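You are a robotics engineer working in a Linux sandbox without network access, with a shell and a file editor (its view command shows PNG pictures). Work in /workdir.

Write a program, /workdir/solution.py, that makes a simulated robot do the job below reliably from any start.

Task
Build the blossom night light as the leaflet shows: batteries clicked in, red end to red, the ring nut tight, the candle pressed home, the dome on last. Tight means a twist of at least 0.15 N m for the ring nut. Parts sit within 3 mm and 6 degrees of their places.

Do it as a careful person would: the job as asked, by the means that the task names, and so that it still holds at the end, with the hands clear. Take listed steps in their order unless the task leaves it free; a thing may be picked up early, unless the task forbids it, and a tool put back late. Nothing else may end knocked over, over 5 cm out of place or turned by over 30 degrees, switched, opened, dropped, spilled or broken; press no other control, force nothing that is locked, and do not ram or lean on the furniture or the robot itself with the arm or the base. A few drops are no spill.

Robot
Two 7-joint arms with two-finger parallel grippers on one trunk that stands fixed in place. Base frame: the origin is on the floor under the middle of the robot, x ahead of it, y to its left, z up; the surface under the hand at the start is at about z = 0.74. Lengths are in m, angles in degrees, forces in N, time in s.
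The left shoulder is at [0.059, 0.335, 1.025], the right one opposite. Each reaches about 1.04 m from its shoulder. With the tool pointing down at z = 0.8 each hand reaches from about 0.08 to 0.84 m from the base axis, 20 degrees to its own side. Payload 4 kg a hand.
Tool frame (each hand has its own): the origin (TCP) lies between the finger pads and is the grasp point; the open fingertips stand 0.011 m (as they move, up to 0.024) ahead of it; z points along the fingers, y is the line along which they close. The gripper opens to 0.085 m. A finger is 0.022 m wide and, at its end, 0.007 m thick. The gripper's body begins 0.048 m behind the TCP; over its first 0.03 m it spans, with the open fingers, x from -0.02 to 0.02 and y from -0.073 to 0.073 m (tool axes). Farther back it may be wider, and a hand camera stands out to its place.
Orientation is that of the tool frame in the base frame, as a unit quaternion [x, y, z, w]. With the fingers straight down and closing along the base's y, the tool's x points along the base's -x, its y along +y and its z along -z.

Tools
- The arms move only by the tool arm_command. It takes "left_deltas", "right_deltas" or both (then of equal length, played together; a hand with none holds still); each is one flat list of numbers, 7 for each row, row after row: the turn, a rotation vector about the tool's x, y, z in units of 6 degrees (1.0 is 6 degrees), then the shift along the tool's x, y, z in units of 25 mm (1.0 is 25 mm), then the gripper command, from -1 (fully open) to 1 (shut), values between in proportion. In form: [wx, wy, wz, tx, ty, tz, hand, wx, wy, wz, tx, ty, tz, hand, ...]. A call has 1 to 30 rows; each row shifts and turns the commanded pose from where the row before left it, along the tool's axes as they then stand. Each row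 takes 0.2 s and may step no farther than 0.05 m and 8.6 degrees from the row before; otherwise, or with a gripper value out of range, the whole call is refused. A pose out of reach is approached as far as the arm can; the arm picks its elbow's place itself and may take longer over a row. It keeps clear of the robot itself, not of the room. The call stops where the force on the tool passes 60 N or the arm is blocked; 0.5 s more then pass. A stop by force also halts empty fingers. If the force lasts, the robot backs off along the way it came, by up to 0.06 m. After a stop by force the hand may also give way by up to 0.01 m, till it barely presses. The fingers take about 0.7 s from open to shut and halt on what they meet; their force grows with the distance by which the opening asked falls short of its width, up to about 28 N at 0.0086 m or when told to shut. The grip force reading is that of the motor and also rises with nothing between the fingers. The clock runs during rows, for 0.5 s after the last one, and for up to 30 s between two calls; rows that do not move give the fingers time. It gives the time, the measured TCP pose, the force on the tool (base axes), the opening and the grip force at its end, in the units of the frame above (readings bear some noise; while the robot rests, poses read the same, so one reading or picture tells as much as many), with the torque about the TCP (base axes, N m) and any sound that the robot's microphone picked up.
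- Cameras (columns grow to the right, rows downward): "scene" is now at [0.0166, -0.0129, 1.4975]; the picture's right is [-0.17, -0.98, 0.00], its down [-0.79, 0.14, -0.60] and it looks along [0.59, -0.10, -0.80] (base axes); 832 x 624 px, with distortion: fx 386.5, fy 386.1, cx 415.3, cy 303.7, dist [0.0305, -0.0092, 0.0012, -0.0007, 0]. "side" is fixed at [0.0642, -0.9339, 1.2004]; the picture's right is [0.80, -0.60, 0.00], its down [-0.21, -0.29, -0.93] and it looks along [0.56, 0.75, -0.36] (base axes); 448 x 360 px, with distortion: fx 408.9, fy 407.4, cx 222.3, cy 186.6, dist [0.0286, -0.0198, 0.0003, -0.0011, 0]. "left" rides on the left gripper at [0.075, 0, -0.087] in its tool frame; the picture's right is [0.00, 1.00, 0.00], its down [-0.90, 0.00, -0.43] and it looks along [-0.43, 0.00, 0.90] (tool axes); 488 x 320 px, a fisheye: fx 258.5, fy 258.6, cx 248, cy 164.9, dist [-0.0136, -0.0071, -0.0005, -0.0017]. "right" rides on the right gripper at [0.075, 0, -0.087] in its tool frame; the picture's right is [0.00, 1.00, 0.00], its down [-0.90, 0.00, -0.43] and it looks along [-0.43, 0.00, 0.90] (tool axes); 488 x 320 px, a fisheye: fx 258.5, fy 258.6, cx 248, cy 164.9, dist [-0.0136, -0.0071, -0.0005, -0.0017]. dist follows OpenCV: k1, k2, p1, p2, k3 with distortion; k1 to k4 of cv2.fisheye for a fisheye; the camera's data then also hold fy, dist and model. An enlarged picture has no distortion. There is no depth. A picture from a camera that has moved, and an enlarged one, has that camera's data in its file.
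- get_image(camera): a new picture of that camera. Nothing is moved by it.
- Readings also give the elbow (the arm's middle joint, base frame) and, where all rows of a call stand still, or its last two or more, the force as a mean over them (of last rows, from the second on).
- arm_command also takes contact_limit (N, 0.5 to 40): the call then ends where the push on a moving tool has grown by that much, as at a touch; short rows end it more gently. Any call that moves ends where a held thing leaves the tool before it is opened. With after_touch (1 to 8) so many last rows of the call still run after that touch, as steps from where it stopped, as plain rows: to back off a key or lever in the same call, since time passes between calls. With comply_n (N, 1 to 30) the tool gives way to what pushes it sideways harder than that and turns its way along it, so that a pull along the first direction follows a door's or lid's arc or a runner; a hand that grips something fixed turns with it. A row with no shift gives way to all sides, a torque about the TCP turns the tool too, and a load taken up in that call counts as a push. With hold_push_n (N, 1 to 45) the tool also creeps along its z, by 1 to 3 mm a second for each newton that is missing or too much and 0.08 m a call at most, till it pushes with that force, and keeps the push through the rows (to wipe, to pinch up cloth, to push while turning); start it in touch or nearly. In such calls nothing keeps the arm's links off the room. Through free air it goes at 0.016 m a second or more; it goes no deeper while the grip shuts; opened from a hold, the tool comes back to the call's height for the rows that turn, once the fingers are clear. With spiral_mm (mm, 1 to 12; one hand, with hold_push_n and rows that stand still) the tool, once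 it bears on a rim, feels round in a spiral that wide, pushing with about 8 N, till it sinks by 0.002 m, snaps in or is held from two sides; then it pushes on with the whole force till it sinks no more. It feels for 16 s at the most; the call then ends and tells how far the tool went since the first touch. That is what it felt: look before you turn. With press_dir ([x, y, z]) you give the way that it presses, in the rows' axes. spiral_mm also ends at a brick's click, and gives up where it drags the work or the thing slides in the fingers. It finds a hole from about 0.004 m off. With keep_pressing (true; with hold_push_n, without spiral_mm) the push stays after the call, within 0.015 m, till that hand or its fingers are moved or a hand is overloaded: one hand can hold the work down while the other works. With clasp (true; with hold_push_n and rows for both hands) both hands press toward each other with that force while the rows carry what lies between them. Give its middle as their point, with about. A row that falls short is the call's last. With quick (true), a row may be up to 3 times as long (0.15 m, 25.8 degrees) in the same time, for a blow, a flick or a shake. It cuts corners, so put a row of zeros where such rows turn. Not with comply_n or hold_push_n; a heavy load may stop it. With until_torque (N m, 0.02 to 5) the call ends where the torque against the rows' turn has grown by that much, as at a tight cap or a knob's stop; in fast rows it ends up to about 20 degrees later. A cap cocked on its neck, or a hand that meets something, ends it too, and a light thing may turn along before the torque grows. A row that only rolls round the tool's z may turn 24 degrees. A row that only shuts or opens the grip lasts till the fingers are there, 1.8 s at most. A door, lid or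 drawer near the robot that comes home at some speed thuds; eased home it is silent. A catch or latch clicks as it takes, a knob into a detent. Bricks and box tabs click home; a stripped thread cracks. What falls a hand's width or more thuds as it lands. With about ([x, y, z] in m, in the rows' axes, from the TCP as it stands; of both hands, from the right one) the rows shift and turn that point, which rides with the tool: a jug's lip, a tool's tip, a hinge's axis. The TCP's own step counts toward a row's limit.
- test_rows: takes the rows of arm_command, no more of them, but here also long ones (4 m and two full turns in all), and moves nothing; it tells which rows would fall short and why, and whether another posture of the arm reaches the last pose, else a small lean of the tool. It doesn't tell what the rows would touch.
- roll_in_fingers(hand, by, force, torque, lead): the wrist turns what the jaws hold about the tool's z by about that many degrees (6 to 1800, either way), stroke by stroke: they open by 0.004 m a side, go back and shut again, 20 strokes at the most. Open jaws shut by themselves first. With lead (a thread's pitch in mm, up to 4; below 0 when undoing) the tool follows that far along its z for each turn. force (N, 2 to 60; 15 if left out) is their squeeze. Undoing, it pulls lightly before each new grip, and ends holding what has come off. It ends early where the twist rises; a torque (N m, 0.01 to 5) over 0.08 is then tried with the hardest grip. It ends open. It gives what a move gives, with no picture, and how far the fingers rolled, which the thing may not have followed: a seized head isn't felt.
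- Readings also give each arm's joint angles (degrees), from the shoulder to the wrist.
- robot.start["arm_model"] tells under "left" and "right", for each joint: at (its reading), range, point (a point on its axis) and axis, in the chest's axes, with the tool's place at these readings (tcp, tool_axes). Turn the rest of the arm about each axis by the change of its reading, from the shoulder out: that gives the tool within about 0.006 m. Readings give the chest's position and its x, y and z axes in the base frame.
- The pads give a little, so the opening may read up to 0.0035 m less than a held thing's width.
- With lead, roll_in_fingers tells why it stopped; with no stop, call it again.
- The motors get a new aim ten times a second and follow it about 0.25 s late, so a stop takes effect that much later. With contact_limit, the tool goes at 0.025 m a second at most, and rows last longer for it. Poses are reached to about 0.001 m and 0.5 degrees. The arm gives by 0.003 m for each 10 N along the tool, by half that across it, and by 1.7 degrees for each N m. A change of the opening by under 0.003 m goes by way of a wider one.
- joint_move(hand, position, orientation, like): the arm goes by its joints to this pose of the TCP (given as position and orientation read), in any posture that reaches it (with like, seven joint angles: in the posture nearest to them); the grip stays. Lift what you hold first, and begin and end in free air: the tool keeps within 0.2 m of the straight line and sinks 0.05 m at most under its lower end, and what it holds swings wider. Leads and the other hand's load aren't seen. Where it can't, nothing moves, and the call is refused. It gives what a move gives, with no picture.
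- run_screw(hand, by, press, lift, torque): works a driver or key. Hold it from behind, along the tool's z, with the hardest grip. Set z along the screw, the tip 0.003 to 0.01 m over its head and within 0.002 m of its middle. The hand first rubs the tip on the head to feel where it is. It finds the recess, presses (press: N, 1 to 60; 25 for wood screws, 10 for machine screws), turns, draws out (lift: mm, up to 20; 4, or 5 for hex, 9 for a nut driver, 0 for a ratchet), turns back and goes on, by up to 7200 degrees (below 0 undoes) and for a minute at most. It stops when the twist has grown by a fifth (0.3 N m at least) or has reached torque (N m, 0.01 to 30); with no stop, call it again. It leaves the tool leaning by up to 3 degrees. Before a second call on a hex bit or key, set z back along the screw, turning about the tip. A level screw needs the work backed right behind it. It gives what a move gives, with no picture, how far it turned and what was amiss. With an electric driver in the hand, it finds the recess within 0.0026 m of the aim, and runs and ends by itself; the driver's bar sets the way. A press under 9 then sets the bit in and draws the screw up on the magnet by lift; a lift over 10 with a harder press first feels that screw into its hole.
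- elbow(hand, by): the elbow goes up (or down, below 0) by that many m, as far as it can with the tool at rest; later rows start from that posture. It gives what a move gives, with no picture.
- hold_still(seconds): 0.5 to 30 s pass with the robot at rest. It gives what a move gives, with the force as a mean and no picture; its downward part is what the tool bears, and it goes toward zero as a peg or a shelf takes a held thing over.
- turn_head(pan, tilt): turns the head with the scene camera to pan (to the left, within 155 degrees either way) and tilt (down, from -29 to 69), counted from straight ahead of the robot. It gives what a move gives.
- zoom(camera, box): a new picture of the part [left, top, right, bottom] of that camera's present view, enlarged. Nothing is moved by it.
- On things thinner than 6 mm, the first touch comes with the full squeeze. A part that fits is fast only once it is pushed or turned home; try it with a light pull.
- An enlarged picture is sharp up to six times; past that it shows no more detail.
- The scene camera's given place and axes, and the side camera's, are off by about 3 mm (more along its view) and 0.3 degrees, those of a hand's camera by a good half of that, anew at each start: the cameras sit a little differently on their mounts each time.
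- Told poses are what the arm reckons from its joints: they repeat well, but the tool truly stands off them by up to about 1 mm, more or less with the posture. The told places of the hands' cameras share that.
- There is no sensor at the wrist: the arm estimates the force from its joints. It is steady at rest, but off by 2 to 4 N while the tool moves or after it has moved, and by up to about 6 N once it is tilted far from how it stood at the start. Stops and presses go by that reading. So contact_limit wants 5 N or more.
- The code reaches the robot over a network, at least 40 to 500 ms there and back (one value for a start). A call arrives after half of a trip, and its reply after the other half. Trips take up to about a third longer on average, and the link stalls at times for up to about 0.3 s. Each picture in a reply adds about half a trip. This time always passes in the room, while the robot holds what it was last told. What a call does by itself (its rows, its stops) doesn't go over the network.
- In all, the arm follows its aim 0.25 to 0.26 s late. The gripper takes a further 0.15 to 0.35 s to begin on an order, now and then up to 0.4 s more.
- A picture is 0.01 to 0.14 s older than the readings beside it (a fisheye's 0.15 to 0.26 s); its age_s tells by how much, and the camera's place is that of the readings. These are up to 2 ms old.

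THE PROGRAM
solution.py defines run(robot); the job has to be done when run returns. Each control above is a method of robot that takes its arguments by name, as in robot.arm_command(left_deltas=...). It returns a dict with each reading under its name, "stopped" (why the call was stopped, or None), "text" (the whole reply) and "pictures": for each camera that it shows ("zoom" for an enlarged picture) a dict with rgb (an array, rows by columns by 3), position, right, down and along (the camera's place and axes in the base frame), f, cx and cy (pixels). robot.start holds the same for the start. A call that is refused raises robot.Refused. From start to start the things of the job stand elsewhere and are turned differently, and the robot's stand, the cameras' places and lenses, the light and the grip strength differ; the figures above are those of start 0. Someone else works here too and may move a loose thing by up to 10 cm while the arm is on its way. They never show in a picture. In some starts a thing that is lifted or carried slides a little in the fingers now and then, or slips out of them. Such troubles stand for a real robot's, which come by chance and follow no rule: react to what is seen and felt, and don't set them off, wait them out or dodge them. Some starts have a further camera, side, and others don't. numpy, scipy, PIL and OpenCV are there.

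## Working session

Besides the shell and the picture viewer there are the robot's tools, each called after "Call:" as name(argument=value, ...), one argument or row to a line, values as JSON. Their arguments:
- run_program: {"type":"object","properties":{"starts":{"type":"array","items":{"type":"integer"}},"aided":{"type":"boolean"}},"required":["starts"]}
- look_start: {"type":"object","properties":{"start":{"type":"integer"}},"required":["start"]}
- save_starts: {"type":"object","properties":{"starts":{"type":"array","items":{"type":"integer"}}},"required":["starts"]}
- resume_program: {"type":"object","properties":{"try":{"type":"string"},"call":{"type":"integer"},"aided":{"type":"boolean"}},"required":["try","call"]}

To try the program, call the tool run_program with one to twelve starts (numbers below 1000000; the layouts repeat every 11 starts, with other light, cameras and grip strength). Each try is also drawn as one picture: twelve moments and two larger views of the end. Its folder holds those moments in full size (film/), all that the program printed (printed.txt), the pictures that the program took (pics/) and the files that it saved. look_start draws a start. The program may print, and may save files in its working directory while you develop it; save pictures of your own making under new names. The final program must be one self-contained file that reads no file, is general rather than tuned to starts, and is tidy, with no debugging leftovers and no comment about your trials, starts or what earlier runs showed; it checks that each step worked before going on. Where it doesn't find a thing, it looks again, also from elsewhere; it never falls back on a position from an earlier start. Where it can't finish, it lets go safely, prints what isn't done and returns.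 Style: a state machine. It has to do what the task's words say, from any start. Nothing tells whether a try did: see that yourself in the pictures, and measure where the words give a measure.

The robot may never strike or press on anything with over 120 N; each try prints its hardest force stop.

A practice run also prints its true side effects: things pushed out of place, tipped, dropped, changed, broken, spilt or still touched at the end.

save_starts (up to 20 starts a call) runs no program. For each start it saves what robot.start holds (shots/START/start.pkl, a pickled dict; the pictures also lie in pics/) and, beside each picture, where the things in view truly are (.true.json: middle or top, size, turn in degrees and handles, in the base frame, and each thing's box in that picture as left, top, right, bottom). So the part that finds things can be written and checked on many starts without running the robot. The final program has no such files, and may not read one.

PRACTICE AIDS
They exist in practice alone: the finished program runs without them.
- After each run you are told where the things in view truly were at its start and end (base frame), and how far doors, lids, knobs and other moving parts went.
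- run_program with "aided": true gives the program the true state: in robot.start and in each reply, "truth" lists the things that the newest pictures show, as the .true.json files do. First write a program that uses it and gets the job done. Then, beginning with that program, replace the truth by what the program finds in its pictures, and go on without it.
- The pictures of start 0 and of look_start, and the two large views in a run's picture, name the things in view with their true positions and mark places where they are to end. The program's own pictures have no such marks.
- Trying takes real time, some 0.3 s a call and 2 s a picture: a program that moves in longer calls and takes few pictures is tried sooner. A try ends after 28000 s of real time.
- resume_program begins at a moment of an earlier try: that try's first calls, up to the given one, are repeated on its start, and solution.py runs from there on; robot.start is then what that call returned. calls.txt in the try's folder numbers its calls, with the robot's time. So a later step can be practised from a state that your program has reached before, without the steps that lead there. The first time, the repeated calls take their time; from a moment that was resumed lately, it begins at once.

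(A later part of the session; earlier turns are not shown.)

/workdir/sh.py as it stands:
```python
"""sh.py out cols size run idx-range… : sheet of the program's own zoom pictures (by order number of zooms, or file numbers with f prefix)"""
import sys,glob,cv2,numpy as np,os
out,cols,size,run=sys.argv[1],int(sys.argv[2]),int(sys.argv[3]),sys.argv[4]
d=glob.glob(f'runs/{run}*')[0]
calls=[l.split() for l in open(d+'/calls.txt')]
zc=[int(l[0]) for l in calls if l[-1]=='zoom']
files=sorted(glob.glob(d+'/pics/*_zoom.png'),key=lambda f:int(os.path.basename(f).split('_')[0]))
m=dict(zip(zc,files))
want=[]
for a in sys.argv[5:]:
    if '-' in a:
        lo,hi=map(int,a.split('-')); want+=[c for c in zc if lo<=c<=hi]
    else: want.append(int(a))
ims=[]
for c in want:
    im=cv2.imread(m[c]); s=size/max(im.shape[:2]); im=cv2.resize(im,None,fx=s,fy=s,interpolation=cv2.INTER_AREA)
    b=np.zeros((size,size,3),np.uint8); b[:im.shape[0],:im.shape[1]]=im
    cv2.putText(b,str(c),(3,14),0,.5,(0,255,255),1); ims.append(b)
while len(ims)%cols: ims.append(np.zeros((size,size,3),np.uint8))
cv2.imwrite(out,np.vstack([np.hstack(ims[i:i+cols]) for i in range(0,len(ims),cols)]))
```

```bash
cd /workdir && cat src/g_plan.py
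```

```text
# ---------------------------------------------------------------------------------------------------- planning

# Where along its axis a part is gripped, its width there, and how far the fingertips may reach past that point (mm).
GRIPS = {
    'leaf': (42, 29, (12,)), 'pink': (49, 40, (12, 6)), 'yellow': (49, 40, (12, 6)), 'candle': (52, 21, (10,)),
    'battery': (0, 14, (4,)), 'nut': (7, 31.5, (4,)), 'deck': (17, 32, (5,)), 'dome': (145, 27, (11,)),
}
PITCHES = sorted(range(-56, 57, 8), key=abs)


@dataclass
class Grasp:
    """A part in the fingers: its pose and the gripped point in the tool frame, its width, and the opening before and
    after the grip."""
    kind: str
    pose: Pose
    point: np.ndarray
    width: float
    opening: float
    closed: float = 0.0

    @property
    def blindness(self):
        """From 0 to 1, how much of a pick's stem its head hides from the hand's camera."""
        aside = between(HAND_CAMERA - self.pose.p, self.pose.axis)
        return float(np.clip((32 - aside) / 9, 0, 1)) * (self.kind in PICKS)


@dataclass(eq=False)
class Place:
    """Where a part may go: a pose on the lamp, on the rack or in the room, whether any turn about the vertical will
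    do, how far the tool may lean there and over what height it has to come straight down."""
    frame: str
    pose: Pose
    any_turn: bool
    lean: float
    drop: float = 0.035
    cost: float = 0.0
    slot: object = None


@dataclass
class Plan:
    """Who takes a part with which tool pose, and the tool pose at its place, in that place's frame."""
    cost: float
    arm: Arm
    take: Pose
    grasp: Grasp
    place: Place
    put: Pose


@dataclass
class Way:
    """A way to set the jaws on a part: its cost, the camera's heading, the gripped height and width, the room to spare
    (mm), the tool's roll about the part's axis, and how far the closing jaws turn the part."""
    cost: float
    facing: float
    height: float
    width: float
    spare: float = 14
    roll: float = 0
    skew: float = 0


def ways_to_grip(thing):
    height, width, _ = GRIPS[thing.kind]
    if not thing.lying:
        return [Way(0, facing, height, width) for facing in range(0, 360, 15)]
    if thing.inverted:
        return [Way(0, facing, 12, 12, 10) for facing in range(0, 360, 15)]
    ways = []
    for facing in (heading(thing.pose.axis), heading(-thing.pose.axis)):
        ways += [Way(0, facing, height, width)]
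        ways += [Way(0.5 + (roll / 9) ** 2, facing, height, width, 8, roll) for roll in (0, 9, -9, 18, -18)]
        if thing.kind == 'battery':
            ways += [Way(1 + (skew / 25) ** 2, facing + skew, height, width, 12 + (skew / 8.5) ** 2, skew=skew)
                     for skew in (15, -15, 30, -30, 45, -45)]
            ways += [Way(3, facing + 90, 0, 50, 12)]
        elif thing.kind in PICKS:
            ways += [Way(6, facing, 12, 12, 10)]
    return ways


def grasps(thing, pitch):
    """(cost, tool pose, grasp) for each way of gripping a part with the tool at a pitch. Over a low part, a leaning
    finger grips near its lower corner so as to stay off the floor."""
    depths, floor = GRIPS[thing.kind][2], max(thing.lowest, TABLE)
    for way, depth in itertools.product(ways_to_grip(thing), depths):
        point = thing.pose(Z * way.height * MM)
        gripped = thing.pose.turned(turn(Z, way.skew), point)
        rotation = turn(thing.pose.axis, way.roll) if thing.lying else swing(Z, thing.pose.axis)
        rotation = rotation @ tool_rotation(way.facing, pitch)
        opening = (way.width + way.spare) * MM
        slope_x, slope_y, slope_z = np.abs(rotation[2])
        headroom = point[2] - floor - 1.5 * MM - (opening / 2 + 7.5 * MM) * slope_y
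        inset = np.clip((headroom - 3 * MM * slope_z) / max(slope_x, 1e-6), 4 * MM, FINGER_WIDTH / 2)
        reach = min(depth * MM, (headroom - inset * slope_x) / slope_z)
        if reach > (5 if thing.kind in PICKS and way.height > 20 else 1.5) * MM:
            local = vec((inset - FINGER_WIDTH / 2) * np.sign(rotation[2, 0]), 0, tip(way.width * MM) - reach)
            tool = Pose(point - rotation @ local, rotation)
            if thing.kind == 'battery':
                # The fingers have to fit between the clips at the ends of its holder.
                tool += flat(rotation[:, 0]) * local[0]
            grasp = Grasp(thing.kind, tool.inverse() @ gripped, local, way.width * MM, opening)
            shallowness = (1 - reach / MM / depths[0]) * (thing.kind in PICKS)
            # A battery's dark end hardly stands out from its holder, so the camera had better face the red one.
            murky = thing.kind == 'battery' and grasp.pose.axis[0] < -0.5
            yield way.cost + 1.4 * shallowness + grasp.blindness + 3 * murky, tool, grasp


def jaws_up(tool):
    """The steepest way up that keeps a part midway between the fingers."""
    return unit(Z - tool.R[:, 1] * tool.R[2, 1])


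def standing_cost(arm, tool, openings, rise, room):
    """What it costs an arm to come down to a tool pose and work its fingers there, or None where it cannot."""
    if arm.slack(tool + rise) < 6 * MM:
        return None
    costs = [arm.comfort(tool), arm.comfort(tool + rise)]
    if None in costs:
        return None
    clear = min(room.hand_clearance(tool, opening) for opening in openings)
    if norm(flat(rise)) > MM:
        clear = min(clear, room.hand_clearance(tool + rise, max(openings)))
    if clear < -2 * MM:
        return None
    snags = sum(tool.is_near(snag, 25 * MM, 20) for snag in arm.snags)
    tightness = 3 * max(0, 1 - clear / 0.008) ** 2 + 0.3 * max(0, 1 - clear / 0.03) + 20 * (clear < MM)
    return 12 * snags + max(costs) + tightness


def put_poses(place, frame, grasp):
    """Tool poses that bring a gripped part to a place."""
    goal = frame @ place.pose
    tool = goal @ grasp.pose.inverse()
    if goal.tilt > 30:
        local = tool.axis @ goal.R
        plumb = heading(-Z @ goal.R) - heading(local)
        tools = [tool.turned(turn(goal.axis, plumb + roll), goal.p) for roll in (0, 6, -6, 12, -12)]
        return [tool for tool in tools if between(tool.axis, -Z) <= place.lean]
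    if between(tool.axis, -Z) > place.lean:
        return []
    if not place.any_turn:
        return [tool]
    step = 6 if place.frame == 'lamp' and grasp.kind in PICKS else 15 if place.frame != 'room' else 30
    return [tool.turned(turn(Z, facing - heading(tool.R[:, 1])), goal.p) for facing in np.arange(0, 360, step)]


def best_plan(thing, places, arms, frames, room, stay=None):
    """The best way to get a part to one of the places, or None. With stay, takes near that tool pose are preferred."""
    found, bound, cheapest = None, np.inf, min(place.cost for place in places)
    for pitch, arm in itertools.product(PITCHES, arms):
        leaning = (pitch / 16) ** 2 + cheapest
        if leaning > bound or (not thing.lying and abs(pitch) > max(place.lean for place in places)):
            continue
        takes = []
        for cost, tool, grasp in grasps(thing, pitch):
            standing = None if leaning + cost > bound else standing_cost(
                arm, tool, (grasp.opening, grasp.width), jaws_up(tool) * 0.025, room)
            if standing is not None:
                rolling = abs(arm.roll_at(tool) - arm.roll) / (500 if stay is None else 60)
                takes.append((leaning + cost + standing + rolling + (0 if stay is None else
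                              between(tool.axis, stay.axis) / 30), tool, grasp))
        tried = set()
        for (cost, tool, grasp), place in itertools.product(sorted(takes, key=lambda take: take[0]), places):
            key = (id(place), *np.round(grasp.pose.p, 3), *np.round(grasp.pose.axis, 2))
            cost += place.cost - cheapest
            if (place.any_turn and key in tried) or cost > bound:
                continue
            if place.frame != 'room' and grasp.width != GRIPS[thing.kind][1] * MM:
                continue
            tried.add(key)
            for put in put_poses(place, frames[place.frame], grasp):
                total = cost + (between(put.axis, -Z) / 16) ** 2
                standing = None if total > bound else standing_cost(
                    arm, put, (grasp.width, grasp.width + 5 * MM), Z * place.drop, room)
                total += np.inf if standing is None else standing + abs(arm.roll_at(put) - arm.roll_at(tool)) / 500
                if total < bound:
                    found, bound = Plan(total, arm, tool, grasp, place, frames[place.frame].inverse() @ put), total
    return found


def best_push(thing, arms, room):
    """An arm and the tool poses between which its shut fingers push a part to a more open spot, or None."""
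    body = np.vstack(pieces_of(thing.kind, thing.pose))
    centre, grip = (body.min(0) + body.max(0)) / 2, thing.pose(Z * GRIPS[thing.kind][0] * MM)
    hand = Pose(grip + Z * 0.02, tool_rotation(heading(thing.pose.axis)))(outside(round(GRIPS[thing.kind][1] * MM, 3)))
    around = level(centre, body[:, 2].min()) + lathe((2, 35))

    def drawback(path):
        distance = min(norm(flat(centre + path - arm.shoulder)) for arm in arms)
        astray = max(0, distance - 0.7) + max(0, 0.35 - centre[0] - path[0]) + max(0, abs(centre[1] + path[1]) - 0.45)
        return astray + 0.05 * norm(path) - room.clearance(hand + path) - room.clearance(around + path) / 2

    paths = [toward(angle) * length for angle in range(0, 360, 15) for length in (0.03, 0.06, 0.1, 0.14)]
    itself = Room([thing])
    for path in sorted(paths, key=drawback):
        steps = np.outer(np.arange(0, 1.01, 0.125), path)
        if min(room.clearance(body + step) for step in steps) < min(room.clearance(body), 0) - 3 * MM:
            continue
        for lean, aside, arm, facing, height in itertools.product(
                (0, 25, 40, 52), (0, 35, -35), arms, range(0, 360, 45), (3, 8)):
            rotation = turn(toward(heading(centre - arm.shoulder) + aside - 90), lean)
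            rotation = rotation @ tool_rotation(heading(path) + facing)
            start = Pose(level(centre, body[:, 2].min() + (height + lean / 5) * MM) - rotation @ Z * tip(0), rotation)
            if (aside and not lean) or arm.comfort(start) is None:
                continue
            while itself.clearance(start(outside(0.0))) < 3 * MM:
                start += unit(path) * -3 * MM
            costs = (standing_cost(arm, start + step, (0,), Z * 0.03, room) for step in steps)
            if all(cost is not None and cost < 10 for cost in costs):
                return arm, start, start + (path + unit(path) * 3 * MM)
    return None
```

```bash
cd /workdir && python3 sh.py v/a.png 4 380 034_start122 223 243 245 247 249 && cat src/h_bench.py
```

```text
# ------------------------------------------------------------------------------- knowing what is on the table

class Bench:
    """The robot and what it knows of the table: fixtures, loose parts, the lamp and what has been fitted to it."""

    def __init__(self, robot):
        self.robot = robot
        self.readings = dict(robot.start)
        self.arms = [Arm(robot, name, self.readings) for name in ('left', 'right')]
        self.head = None
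        self.boards = {}
        self.lamp = None
        self.fitted = {}
        self.loose = []
        self.bare = None
        self.dome_taken = False

    @property
    def frames(self):
        return {'lamp': self.lamp, 'rack': self.boards.get('rack'), 'room': Pose(np.zeros(3))}

    @property
    def built(self):
        return [Thing(thing.kind, self.lamp @ thing.pose) for thing in self.fitted.values()]

    @property
    def missing(self):
        kinds = [thing.kind for thing in self.loose + self.built]
        return [kind for kind, count in WANTED.items() if kinds.count(kind) < count]

    @property
    def fixtures(self):
        decks = {'deck': thing.pose for thing in self.loose + self.built if thing.kind == 'deck'}
        return {**self.boards, **decks, 'base': self.lamp}

    def board_pieces(self, kind):
        return pieces_of(kind, self.boards[kind]) if kind in self.boards else []

    def room(self, without=None):
        things = [Thing(kind, pose) for kind, pose in self.boards.items()] + [t for t in self.loose if t is not without]
        if self.lamp:
            things += [Thing('base', self.lamp)] + [thing for thing in self.built if thing.kind != 'battery']
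        return Room(things)

    def other(self, arm):
        return self.arms[arm is self.arms[0]]

    def park(self, arm):
        """Moves an empty hand out of the head camera's sight of the table. A load stays over a bare spot of it."""
        spot = Pose(vec(0.43, 0.67 * arm.side, 0.95), tool_rotation(40 * arm.side))
        if arm.held:
            below = min(self.bare_spots(0.04, 0.03), key=lambda bare: norm(bare - vec(0.42, 0.38 * arm.side, TABLE)))
            spot = self.free_pose(arm, Pose(below + Z * (arm.surface[:, 2].max() + 0.1), spot.R))
        if norm(arm.pose.p - spot.p) > 0.01 and (arm.held or not arm.tangled):
            arm.travel(spot, self.room())
        if arm.tangled and not arm.held:
            arm.untangle()

    def go(self, arm, pose, without=None):
        """Moves one arm to a pose once the other is out of its way."""
        self.park(self.other(arm))
        if arm.tangled and not arm.held:
            self.park(arm)
        arm.travel(arm.pulled_in(pose), self.room(without))

    def free_pose(self, arm, pose):
        """The lowest pose over a given one that the hand reaches with room round it, even open, and round its load."""
        room = self.room()
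        for rise in np.arange(0, 0.3, 0.01):
            raised = arm.pulled_in(pose + Z * rise)
            if min(room.hand_clearance(raised, 0.085), room.clearance(raised(arm.surface))) > 12 * MM:
                return raised
        raise Hitch('no room for the hand')

    def viewpoint(self, arm, point, height, facing=None):
        """A pose from which a hand's camera has a point in the middle of its picture."""
        if facing is None:
            facing = heading(point - arm.shoulder) if abs(arm.roll) > 120 else heading(arm.pose.R[:, 0])
        pose = arm.pulled_in(Pose(point + Z * height, tool_rotation(facing)))
        if arm.comfort(pose) is None:
            pose = Pose(pose.p, tool_rotation(heading(point - arm.shoulder)))
        return self.free_pose(arm, pose)

    def nearest_arm(self, point):
        return min(self.arms, key=lambda arm: norm(flat(point - arm.shoulder)))

    # ---- the head camera

    def overview(self):
        """Enlarged pictures of the whole table, with the arms out of the way."""
        for arm in self.arms:
            self.park(arm)
        return [self.head.look(vec(x, y, TABLE), 0.21) for x in (0.76, 0.4) for y in (0.38, -0.42, -0.02)]

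    def survey(self, views=None):
        """Finds everything afresh."""
        overhead = stitched(views or self.overview())
        table = area = table_area(overhead)
        self.boards = find_boards(overhead, table)
        leaflet = find_leaflet(overhead, table)
        if leaflet:
            self.boards['leaflet'] = leaflet
            area = table & ~overhead.outline(pieces_of('leaflet', leaflet))
        deck = None if 'deck' in self.fitted else find_deck(overhead, area)
        self.lamp = self.spot_lamp(overhead, area, hull_of('deck', deck) if deck else ()) or self.lamp
        if self.lamp is None:
            raise Hitch('the base is not to be seen')
        deck = deck and propped_on(self.lamp, deck, overhead.pose.p)
        dome = find_dome(overhead, table, self.lamp if self.dome_taken else None)
        self.loose = [Thing(kind, pose) for kind, pose in (('deck', deck), ('dome', dome)) if pose]
        self.adopt(overhead, table)
        self.bare = overhead, overhead.mask('grey') * area > 0.5

    def adopt(self, overhead, table):
        """Adds the parts that an overhead map shows and that are still missing to the loose ones."""
        known = [thing for thing in self.loose + self.built if thing.kind != 'deck']
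        if 'deck' not in self.fitted:
            known += [Thing('base marks', self.lamp), Thing('post', self.lamp)]
        for thing in find_loose(overhead, self.fixtures, table, known, self.missing):
            parts = [other for other in self.loose + self.built if other.kind in MARKS]
            if thing.kind in self.missing and all(norm(thing.middle - other.middle) > 15 * MM for other in parts):
                self.loose.append(thing)

    def remove(self, thing):
        """Notes that a loose thing has been picked up, and that the table is bare where it lay on it."""
        self.loose.remove(thing)
        if thing.lowest < TABLE + 3 * MM:
            overhead, bare = self.bare
            bare |= overhead.outline([np.vstack(hull_of(thing.kind, thing.pose))], 6)

    def bare_spots(self, radius, step):
        """Points on the table round which there is nothing within a radius, as far as the head camera saw."""
        overhead, bare = self.bare
        spots, distance = table_grid(step), cv2.distanceTransform(bare.astype(np.uint8), cv2.DIST_L2, 3) * MM
        columns, rows = overhead.project(spots).astype(int).T
        return spots[distance[rows, columns] > radius]

    def spot_lamp(self, overhead, area, hidden):
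        """The lamp's pose anywhere in an overhead map, or None."""
        middle = level(find_ring(overhead, 'walnut', area, 76 * MM, 90 * MM, TABLE + RIM_TOP), TABLE)
        if any(thing.kind in PICKS for thing in self.built):
            return self.read_lamp(overhead, upright(middle, self.lamp.yaw), 30, hidden)
        return self.read_lamp(overhead, upright(middle), 180, hidden)

    def read_lamp(self, view, pose, spread, hidden=()):
        """The lamp's pose near a given one, or None. With no spread, or with picks over its marks, it keeps its yaw."""
        parts = [thing for thing in self.fitted.values() if thing.kind != 'deck']
        for _ in range(2):
            if 'deck' in self.fitted:
                covers = [piece for t in parts if t.kind != 'battery' for piece in hull_of(t.kind, pose @ t.pose)]
            else:
                covers = [piece for t in parts if spread < 90 for piece in pieces_of(t.kind, pose @ t.pose)]
                covers.append(pieces_of('post', pose)[0])
            seen, marked = locate('lamp' if 'deck' in self.fitted else 'base', [view], pose, spread, [*hidden, *covers])
            if seen and spread == 0:
                return upright(seen.p, pose.yaw)
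            if seen and any(thing.kind in BLOSSOMS for thing in parts):
                rough = self.turned_to_blossoms(view, upright(seen.p, pose.yaw), spread, hidden)
                return seen if marked > 0.35 and abs(wrap(seen.yaw - rough.yaw)) < 4 else rough
            if seen and marked < 0.35 and any(thing.kind in PICKS for thing in parts):
                return upright(seen.p, pose.yaw)
            if marked < 0.3:
                return None
            if not parts or (norm(seen.p - pose.p) < 3 * MM and abs(wrap(seen.yaw - pose.yaw)) < 4):
                break
            pose, spread = seen, 5
        return seen

    def turned_to_blossoms(self, view, pose, spread, hidden):
        """A pose of the lamp, turned within a spread if the planted blossoms then fit a picture clearly better."""
        heads = [(colour, thing.pose(points)) for thing in self.fitted.values() if thing.kind in BLOSSOMS
                 for colour, points in SHAPES[thing.kind] if colour != 'green']
        match = Match(heads, view, pose, 40 * MM, 128, hidden)
        best = max((pose.turned(turn(Z, angle)) for angle in range(-spread, spread + 1)), key=match.score)
        return best if match.score(best) > match.score(pose) + 0.15 else pose

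    def glance_at_lamp(self, arm):
        """Checks with the head camera, if that sees the lamp past an arm's load, that it still stands where it did."""
        overhead = self.head.look(self.lamp.p + Z * RIM_TOP, 0.2).overhead(self.lamp.p, (0.25, 0.25), MM)
        seen = self.spot_lamp(overhead, ~overhead.outline(self.board_pieces('leaflet')), arm.load)
        if seen and (norm(seen.p - self.lamp.p) > 5 * MM or abs(wrap(seen.yaw - self.lamp.yaw)) > 5):
            self.lamp = seen

    # ---- the hand cameras

    def calibrate(self):
        """Finds how each camera sits on its mount, from the holes of the deck and of the rack."""
        self.readings.update(self.robot.turn_head(pan=-3, tilt=53))
        self.head = Camera(self.robot, 'scene', self.robot.get_image(camera='scene')['pictures']['scene'])
        views = self.overview()
        self.head.balance_on(views, table_grid(0.015))
        self.survey(views)
        targets = {kind: pose for kind, pose in self.fixtures.items() if kind in HOLES}
        if not targets:
            raise Hitch('neither the deck nor the rack is to be seen')
        measured = {}
        for arm in self.arms:
            kind = min(targets, key=lambda k: norm(targets[k].p - arm.shoulder))
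            measured[kind] = self.calibrate_hand(arm, kind, targets[kind])
        views, sightings = self.overview(), []
        for (kind, pose), view in itertools.product(measured.items(), views):
            seen = view.shows(pose.p) and locate(kind, [view], targets[kind], 0, self.board_pieces('rest'))[0]
            if seen and norm(seen.p - targets[kind].p) < 4 * MM:
                shown, pixels = hole_pixels(view, seen(HOLES[kind]))
                sightings += [(view, pose(HOLES[kind][shown]), pixels)] if shown else []
        self.head.calibrate(sightings)
        for view in views:
            view.pose = self.head.corrected(view, self.head.error)
        self.survey(views)

    def calibrate_hand(self, arm, kind, pose):
        """Calibrates a hand's camera on three views of the deck or the rack, whose pose it returns."""
        views, sightings = [], []
        for angle in (-110, 0, 110):
            self.go(arm, self.viewpoint(arm, pose.p, 0.15, heading(pose.p - arm.shoulder) + angle))
            views.append(arm.camera.look(pose.p, 0.13))
        arm.camera.balance_on(views, self.bare_spots(0.02, 0.008))
        for view in views:
            seen, _ = locate(kind, [view], pose, 5, self.board_pieces('rest'))
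            shown, pixels = hole_pixels(view, seen(HOLES[kind])) if seen else ([], None)
            if not shown:
                raise Hitch(f'the holes of the {kind} are not to be seen')
            sightings.append((view, HOLES[kind][shown], pixels))
        return arm.camera.calibrate(sightings, seen)

    def two_views(self, arm, hover, point, radius):
        """Pictures of a point from a pose and, before that, with the camera rolled round to one side."""
        views = []
        for pose in (hover.turned(turn(hover.axis, -70 if arm.roll_at(hover) > 0 else 70)), hover):
            self.go(arm, self.free_pose(arm, pose))
            views.append(arm.camera.look(point, radius))
        return views

    def measure(self, arm, thing, hover):
        """Updates a loose thing's pose from close by."""
        size, higher = {'deck': (0.13, 0.04), 'dome': (0.13, 0.04)}.get(thing.kind, (0.06, 0))
        arm.asked = 0.085
        views = self.two_views(arm, hover + Z * higher, thing.pose(Z * GRIPS[thing.kind][0] * MM * 0.8), size)
        if thing.kind == 'deck':
            pose, score = measure_deck(views, thing.pose, pieces_of('post', self.lamp))
        elif thing.kind == 'dome':
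            pose, score = measure_dome(views, thing.pose)
        else:
            built = [other for other in self.built if other.kind in MARKS]
            for chosen in (views, views[1:], views[:1]):
                pose, score = measure_loose(thing, chosen, self.fixtures, built)
                if score > 0.6:
                    break
        if score < 0.4:
            raise Hitch(f'the {thing.kind} is not where it was')
        thing.pose, thing.measured = pose, True

    def measure_from_above(self, thing):
        arm, grip = self.nearest_arm(thing.middle), thing.pose(Z * GRIPS[thing.kind][0] * MM)
        self.measure(arm, thing, self.viewpoint(arm, grip, 0.08, heading(grip - arm.shoulder)))

    def watch_lamp(self, arm, spread=10):
        """Updates the lamp's pose with a hand's camera from where the hand is. Returns the picture."""
        view = arm.camera.look(self.lamp.p + Z * 0.04, 0.11)
        seen = self.read_lamp(view, self.lamp, spread, arm.load)
        if seen is None:
            raise Hitch('the lamp is not where it was')
        self.lamp = seen
        return view

    def watch_rack(self, arm, hole):
        """Updates the rack's pose with a hand's camera, if that sees enough of it."""
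        view = arm.camera.look(hole, 0.09)
        hidden = [piece for thing in self.loose if thing.kind in MARKS for piece in hull_of(thing.kind, thing.pose)]
        pose, marked = locate('rack', [view], self.boards['rack'], 0, hidden + arm.load + self.board_pieces('rest'))
        if marked > 0.3:
            self.boards['rack'] = pose

    def watch_load(self, arm, since):
        """Updates the pose of the part in a hand's fingers, which it may have changed since it was 'gripped',
        'carried', 'pushed' against something or 'sighted'. Returns the picture if that shows the part."""
        grasp, tool = arm.held, arm.pose
        pose, pivot = tool @ grasp.pose, tool(grasp.point)
        large = grasp.kind in ('deck', 'dome')
        corners = np.vstack(arm.load)
        view = arm.camera.look((corners.min(0) + corners.max(0)) / 2 - Z * 0.01, 0.12 if large else 0.05)
        if grasp.kind == 'dome':
            expected = pose(Z * 2 * MM)
            rim, share = find_dome_rim(view, expected)
            if share > 0.4:
                pose = pose.turned(swing(expected - pivot, rim - pivot), expected) + (rim - expected)
                grasp.pose = tool.inverse() @ pose
            return view
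        across, closing, _ = tool.R.T
        if since != 'gripped':
            pitch, roll = {'carried': (3, 5 if arm.load_has_slid else 0.7), 'pushed': (6, 4)}.get(since, (0.3, 0.3))
            sinking = Z * (2 - 1.7 * grasp.blindness) * MM
            freedoms = shifts(across * MM, closing * 0.4 * MM, sinking) + turns(closing * pitch, across * roll)
        elif grasp.kind in PICKS and pose.tilt < 30:
            freedoms, pivot = sliding(0.4 * MM) + turns(X * 2, Y * 2), pose.p
        else:
            freedoms = shifts(cross(closing, Z) * 2 * MM, closing * 0.4 * MM) + turns(closing / 2, across / 2, Z)
        if grasp.kind in ('leaf', 'deck'):
            freedoms += turns(pose.axis * 20)
        behind = [thing for thing in self.loose + self.built if thing.kind in MARKS] + [Thing('post', self.lamp)]
        in_front = [piece for thing in self.built for piece in hull_of(thing.kind, thing.pose) if grasp.kind in PICKS
                    and thing.kind in PICKS + ('candle',) and view.depth(piece.mean(0)) < view.depth(pose(Z * 0.02))]
        matches = [Match(kind, view, pose, pixels=200 if large else 128, hidden=in_front, behind=behind)
                   for kind in [grasp.kind] + ['deck marks'] * (grasp.kind == 'deck')]
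        before = np.mean([match.score(pose) for match in matches])
        pose, score = fit(matches, pose, freedoms, pivot)
        if score > max(before + 0.08, 0.4) or (score > 0.75 and (grasp.kind != 'candle' or since == 'sighted')):
            grasp.pose = tool.inverse() @ pose
        return view if score > 0.4 else None

    def sight_axis(self, arm):
        """Finds which way a held pick or candle points by showing it to the head camera from two sides, as the hand's
        own camera looks nearly along it."""
        grasp, eye = arm.held, self.head.nominal.pose.p
        behind = min(self.bare_spots(0.03, 0.02), key=lambda spot: norm(spot - vec(0.7, 0, TABLE)))
        spot, planes = behind + 0.27 * (eye - behind), []
        for side in sorted((-60, 60), key=lambda side: abs(wrap(side - heading(arm.pose.R[:, 0])))):
            rotation = tool_rotation(heading(spot - eye) + side)
            if grasp.pose.axis[0] < 0:
                rotation = swing(rotation @ grasp.pose.axis, Z) @ rotation
            self.go(arm, self.free_pose(arm, Pose(spot - rotation @ grasp.pose.p, rotation)))
            arm.clear_sight(eye, spot)
            part = arm.pose @ grasp.pose
            sight = unit(part(Z * 0.025) - eye)
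            match = Match(grasp.kind, self.head.look(part(Z * 0.025), 0.08), part, pixels=128, hidden=arm.fingers,
                          behind=[thing for thing in self.loose + self.built if thing.kind in MARKS])
            freedoms = shifts(*match.view.pose.R.T[:2] * 4 * MM) + turns(sight * 10, unit(cross(sight, part.axis)) * 3)
            seen, score = fit([match], part, freedoms, arm.pose(grasp.point), (8, 6, 4, 2, 2, 1, 1))
            planes += [cross(sight, seen.axis) @ arm.pose.R] * (score > 0.4)
        if len(planes) == 2:
            axis = cross(*planes)
            grasp.pose = grasp.pose.turned(swing(grasp.pose.axis, axis * (axis @ grasp.pose.axis)), grasp.point)

    def search(self, kinds):
        """Looks for a part from above with the hand cameras, where the head camera cannot see it."""
        table = [(vec(x, y, TABLE), 0) for x in (0.7, 0.4) for y in (-0.35, -0.1, 0.15, 0.35)]
        for spot, angle in [(self.lamp.p, 0), *table, (self.lamp.p, 100), (self.lamp.p, -100)]:
            arm = self.nearest_arm(spot)
            self.go(arm, self.viewpoint(arm, spot, 0.27, heading(spot - arm.shoulder) + angle))
            overhead = arm.camera.look(spot, 0.25).overhead(spot, (0.25, 0.25), 0.8 * MM)
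            self.adopt(overhead, table_area(overhead))
            if any(thing.kind in kinds for thing in self.loose):
                return
        raise Hitch(f'no {" or ".join(kinds)} is to be seen')
```

View /workdir/v/a.png

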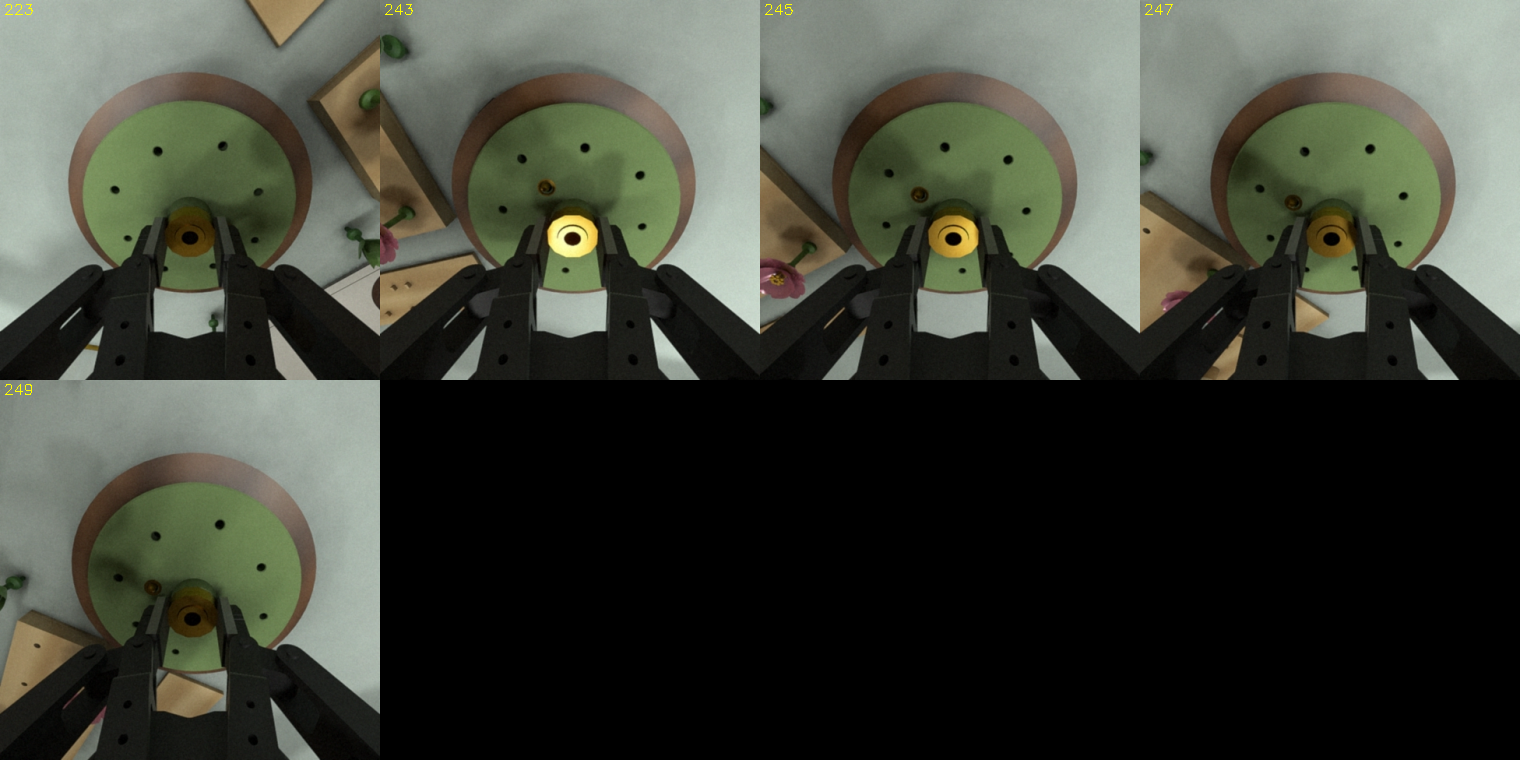

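```bash
cd /workdir && cat lg.sh; cat t_push.py | head -50; cat nud.py; cat inj2.py; grep -n "nudge\|PUSH\|push" runs/033_start27/log.txt | head -20
```

```text
#!/bin/bash
# lg.sh run from to [width]
grep -v -e ' pic ' -e '^    fit' runs/$1/log.txt | sed -e 's/  */ /g' -e 's/ F\[[^]]*\] j7 [^ ]* *$//' | awk -v a="$2" -v b="$3" '/^ #/{n=substr($1,2)+0} n>=a&&n<=b' | cut -c1-${4:-190}
from cases import *
from t_plan import Fake
def jobof(c):
    J=Job(Fake(0)); b=c.bench(); J.lamp,J.boards,J.fitted,J.loose=b.lamp,b.boards,b.fitted,b.loose; return J
if __name__=='__main__':
  for r,kind,near in (('021_start36','leaf',(.618,.018)),('021_start37','battery',(.908,.02)),('021_start39','candle',(.6,.01)),('021_start40','battery',(.58,-.23))):
    c=[c for c in cases(r) if 'measure' in c.why][-1]; J=jobof(c)
    t=min((t for t in J.loose if t.kind==kind),key=lambda t:norm(t.middle[:2]-near))
    t0=time.time(); p=best_push(t,J.arms,J.room(without=t))
    print(r,fv(t.middle),'h%.0f'%heading(t.pose.axis),'%.0fs'%(time.time()-t0),p and (p[0].name,fv(p[1](Z*tip(0))),'path',fv(p[2].p-p[1].p),'lean %.0f'%between(p[1].axis,-Z),'f%.0f'%heading(p[1].R[:,0])))

# ---- forced nudges (practice only)
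_fetch = Job.fetch
_N = {'done': set()}
def _f(self, thing, places):
    key = thing.kind
    if thing.lying and key not in _N['done'] and len(_N['done']) < 3:
        if sum(t.kind == key for t in self.loose) == 1 or _N.get('seen') is thing or True:
            _N['seen'] = thing
            if not thing.measured: self.measure_from_above(thing)
            log('INJECT nudge', key)
            _N['done'].add(key)
            ok = self.nudge(thing)
            log('nudged', ok)
            raise Hitch('forced nudge')
    return _fetch(self, thing, places)
Job.fetch = _f

# ---- fault injection (practice only)
_I = {}
_getattr = Spy.__getattr__
def _spy(s, name):
    f = _getattr(s, name)
    def call(**k):
        j = _S['job']; key = next((x for x in k if x.endswith('deltas')), None)
        arm = key and j.arms[key.startswith('right')]
        stack = [x.name for x in _tb.extract_stack()]
        if arm and arm.held and 'travel' in stack and 'approach' in stack and 'park' not in stack and len(k[key]) > 35:
            kind = 'blossom' if arm.held.kind in BLOSSOMS else arm.held.kind
            n, p = _I['drops'].get(kind, (0, 0))
            if n and _I['rng'].random() < p:
                _I['drops'][kind] = (n - 1, p)
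                rows = np.array(k[key]).reshape(-1, 7)[:26]
                at = len(rows) if _I['rng'].random() < .4 else _I['rng'].integers(2, len(rows))
                rows = np.vstack([rows[:at + 3], np.zeros((4, 7))]); rows[:, 6] = 1
                rows[at:, 6] = max(-1, 1 - 2 * (arm.opening + .012) / .085)
                log(f'INJECT {kind} row {at} of {len(k[key]) // 7}')
                k[key] = [float(x) for x in rows.ravel()]
                r = dict(f(**k)); r['text'] += ' left the tool'; arm.asked = r[arm.name + '_opening']
                return r
        return f(**k)
    return call
Spy.__getattr__ = _spy
_run = run
def run(robot):
    seed = int(sum(abs(x) for x in list(robot.start['left_position']) + list(robot.start['right_position'])) * 1e4) + int(robot.start['pictures']['scene']['rgb'].sum() % 1000)
    _I['rng'] = np.random.default_rng(seed)
    if np.allclose(robot.start['pictures']['scene']['position'], [0.0197, -0.001, 1.5001], atol=2e-4):
        log('scenario none'); _I['drops'] = {}
    elif _I['rng'].random() < EARLY:
        log('scenario early'); _I['drops'] = {'battery': (1, .5), 'deck': (1, .9), 'nut': (1, .9), 'candle': (1, 1)}
        SKIP.update(fit_leaf='DOME'); _I['drops']['dome'] = (1, 1)
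    else:
        log('scenario late'); _I['drops'] = {'leaf': (2, .4), 'blossom': (3, .5)}
        SKIP.update(fit_battery='DECK')
    _run(robot)
EARLY = .2
```

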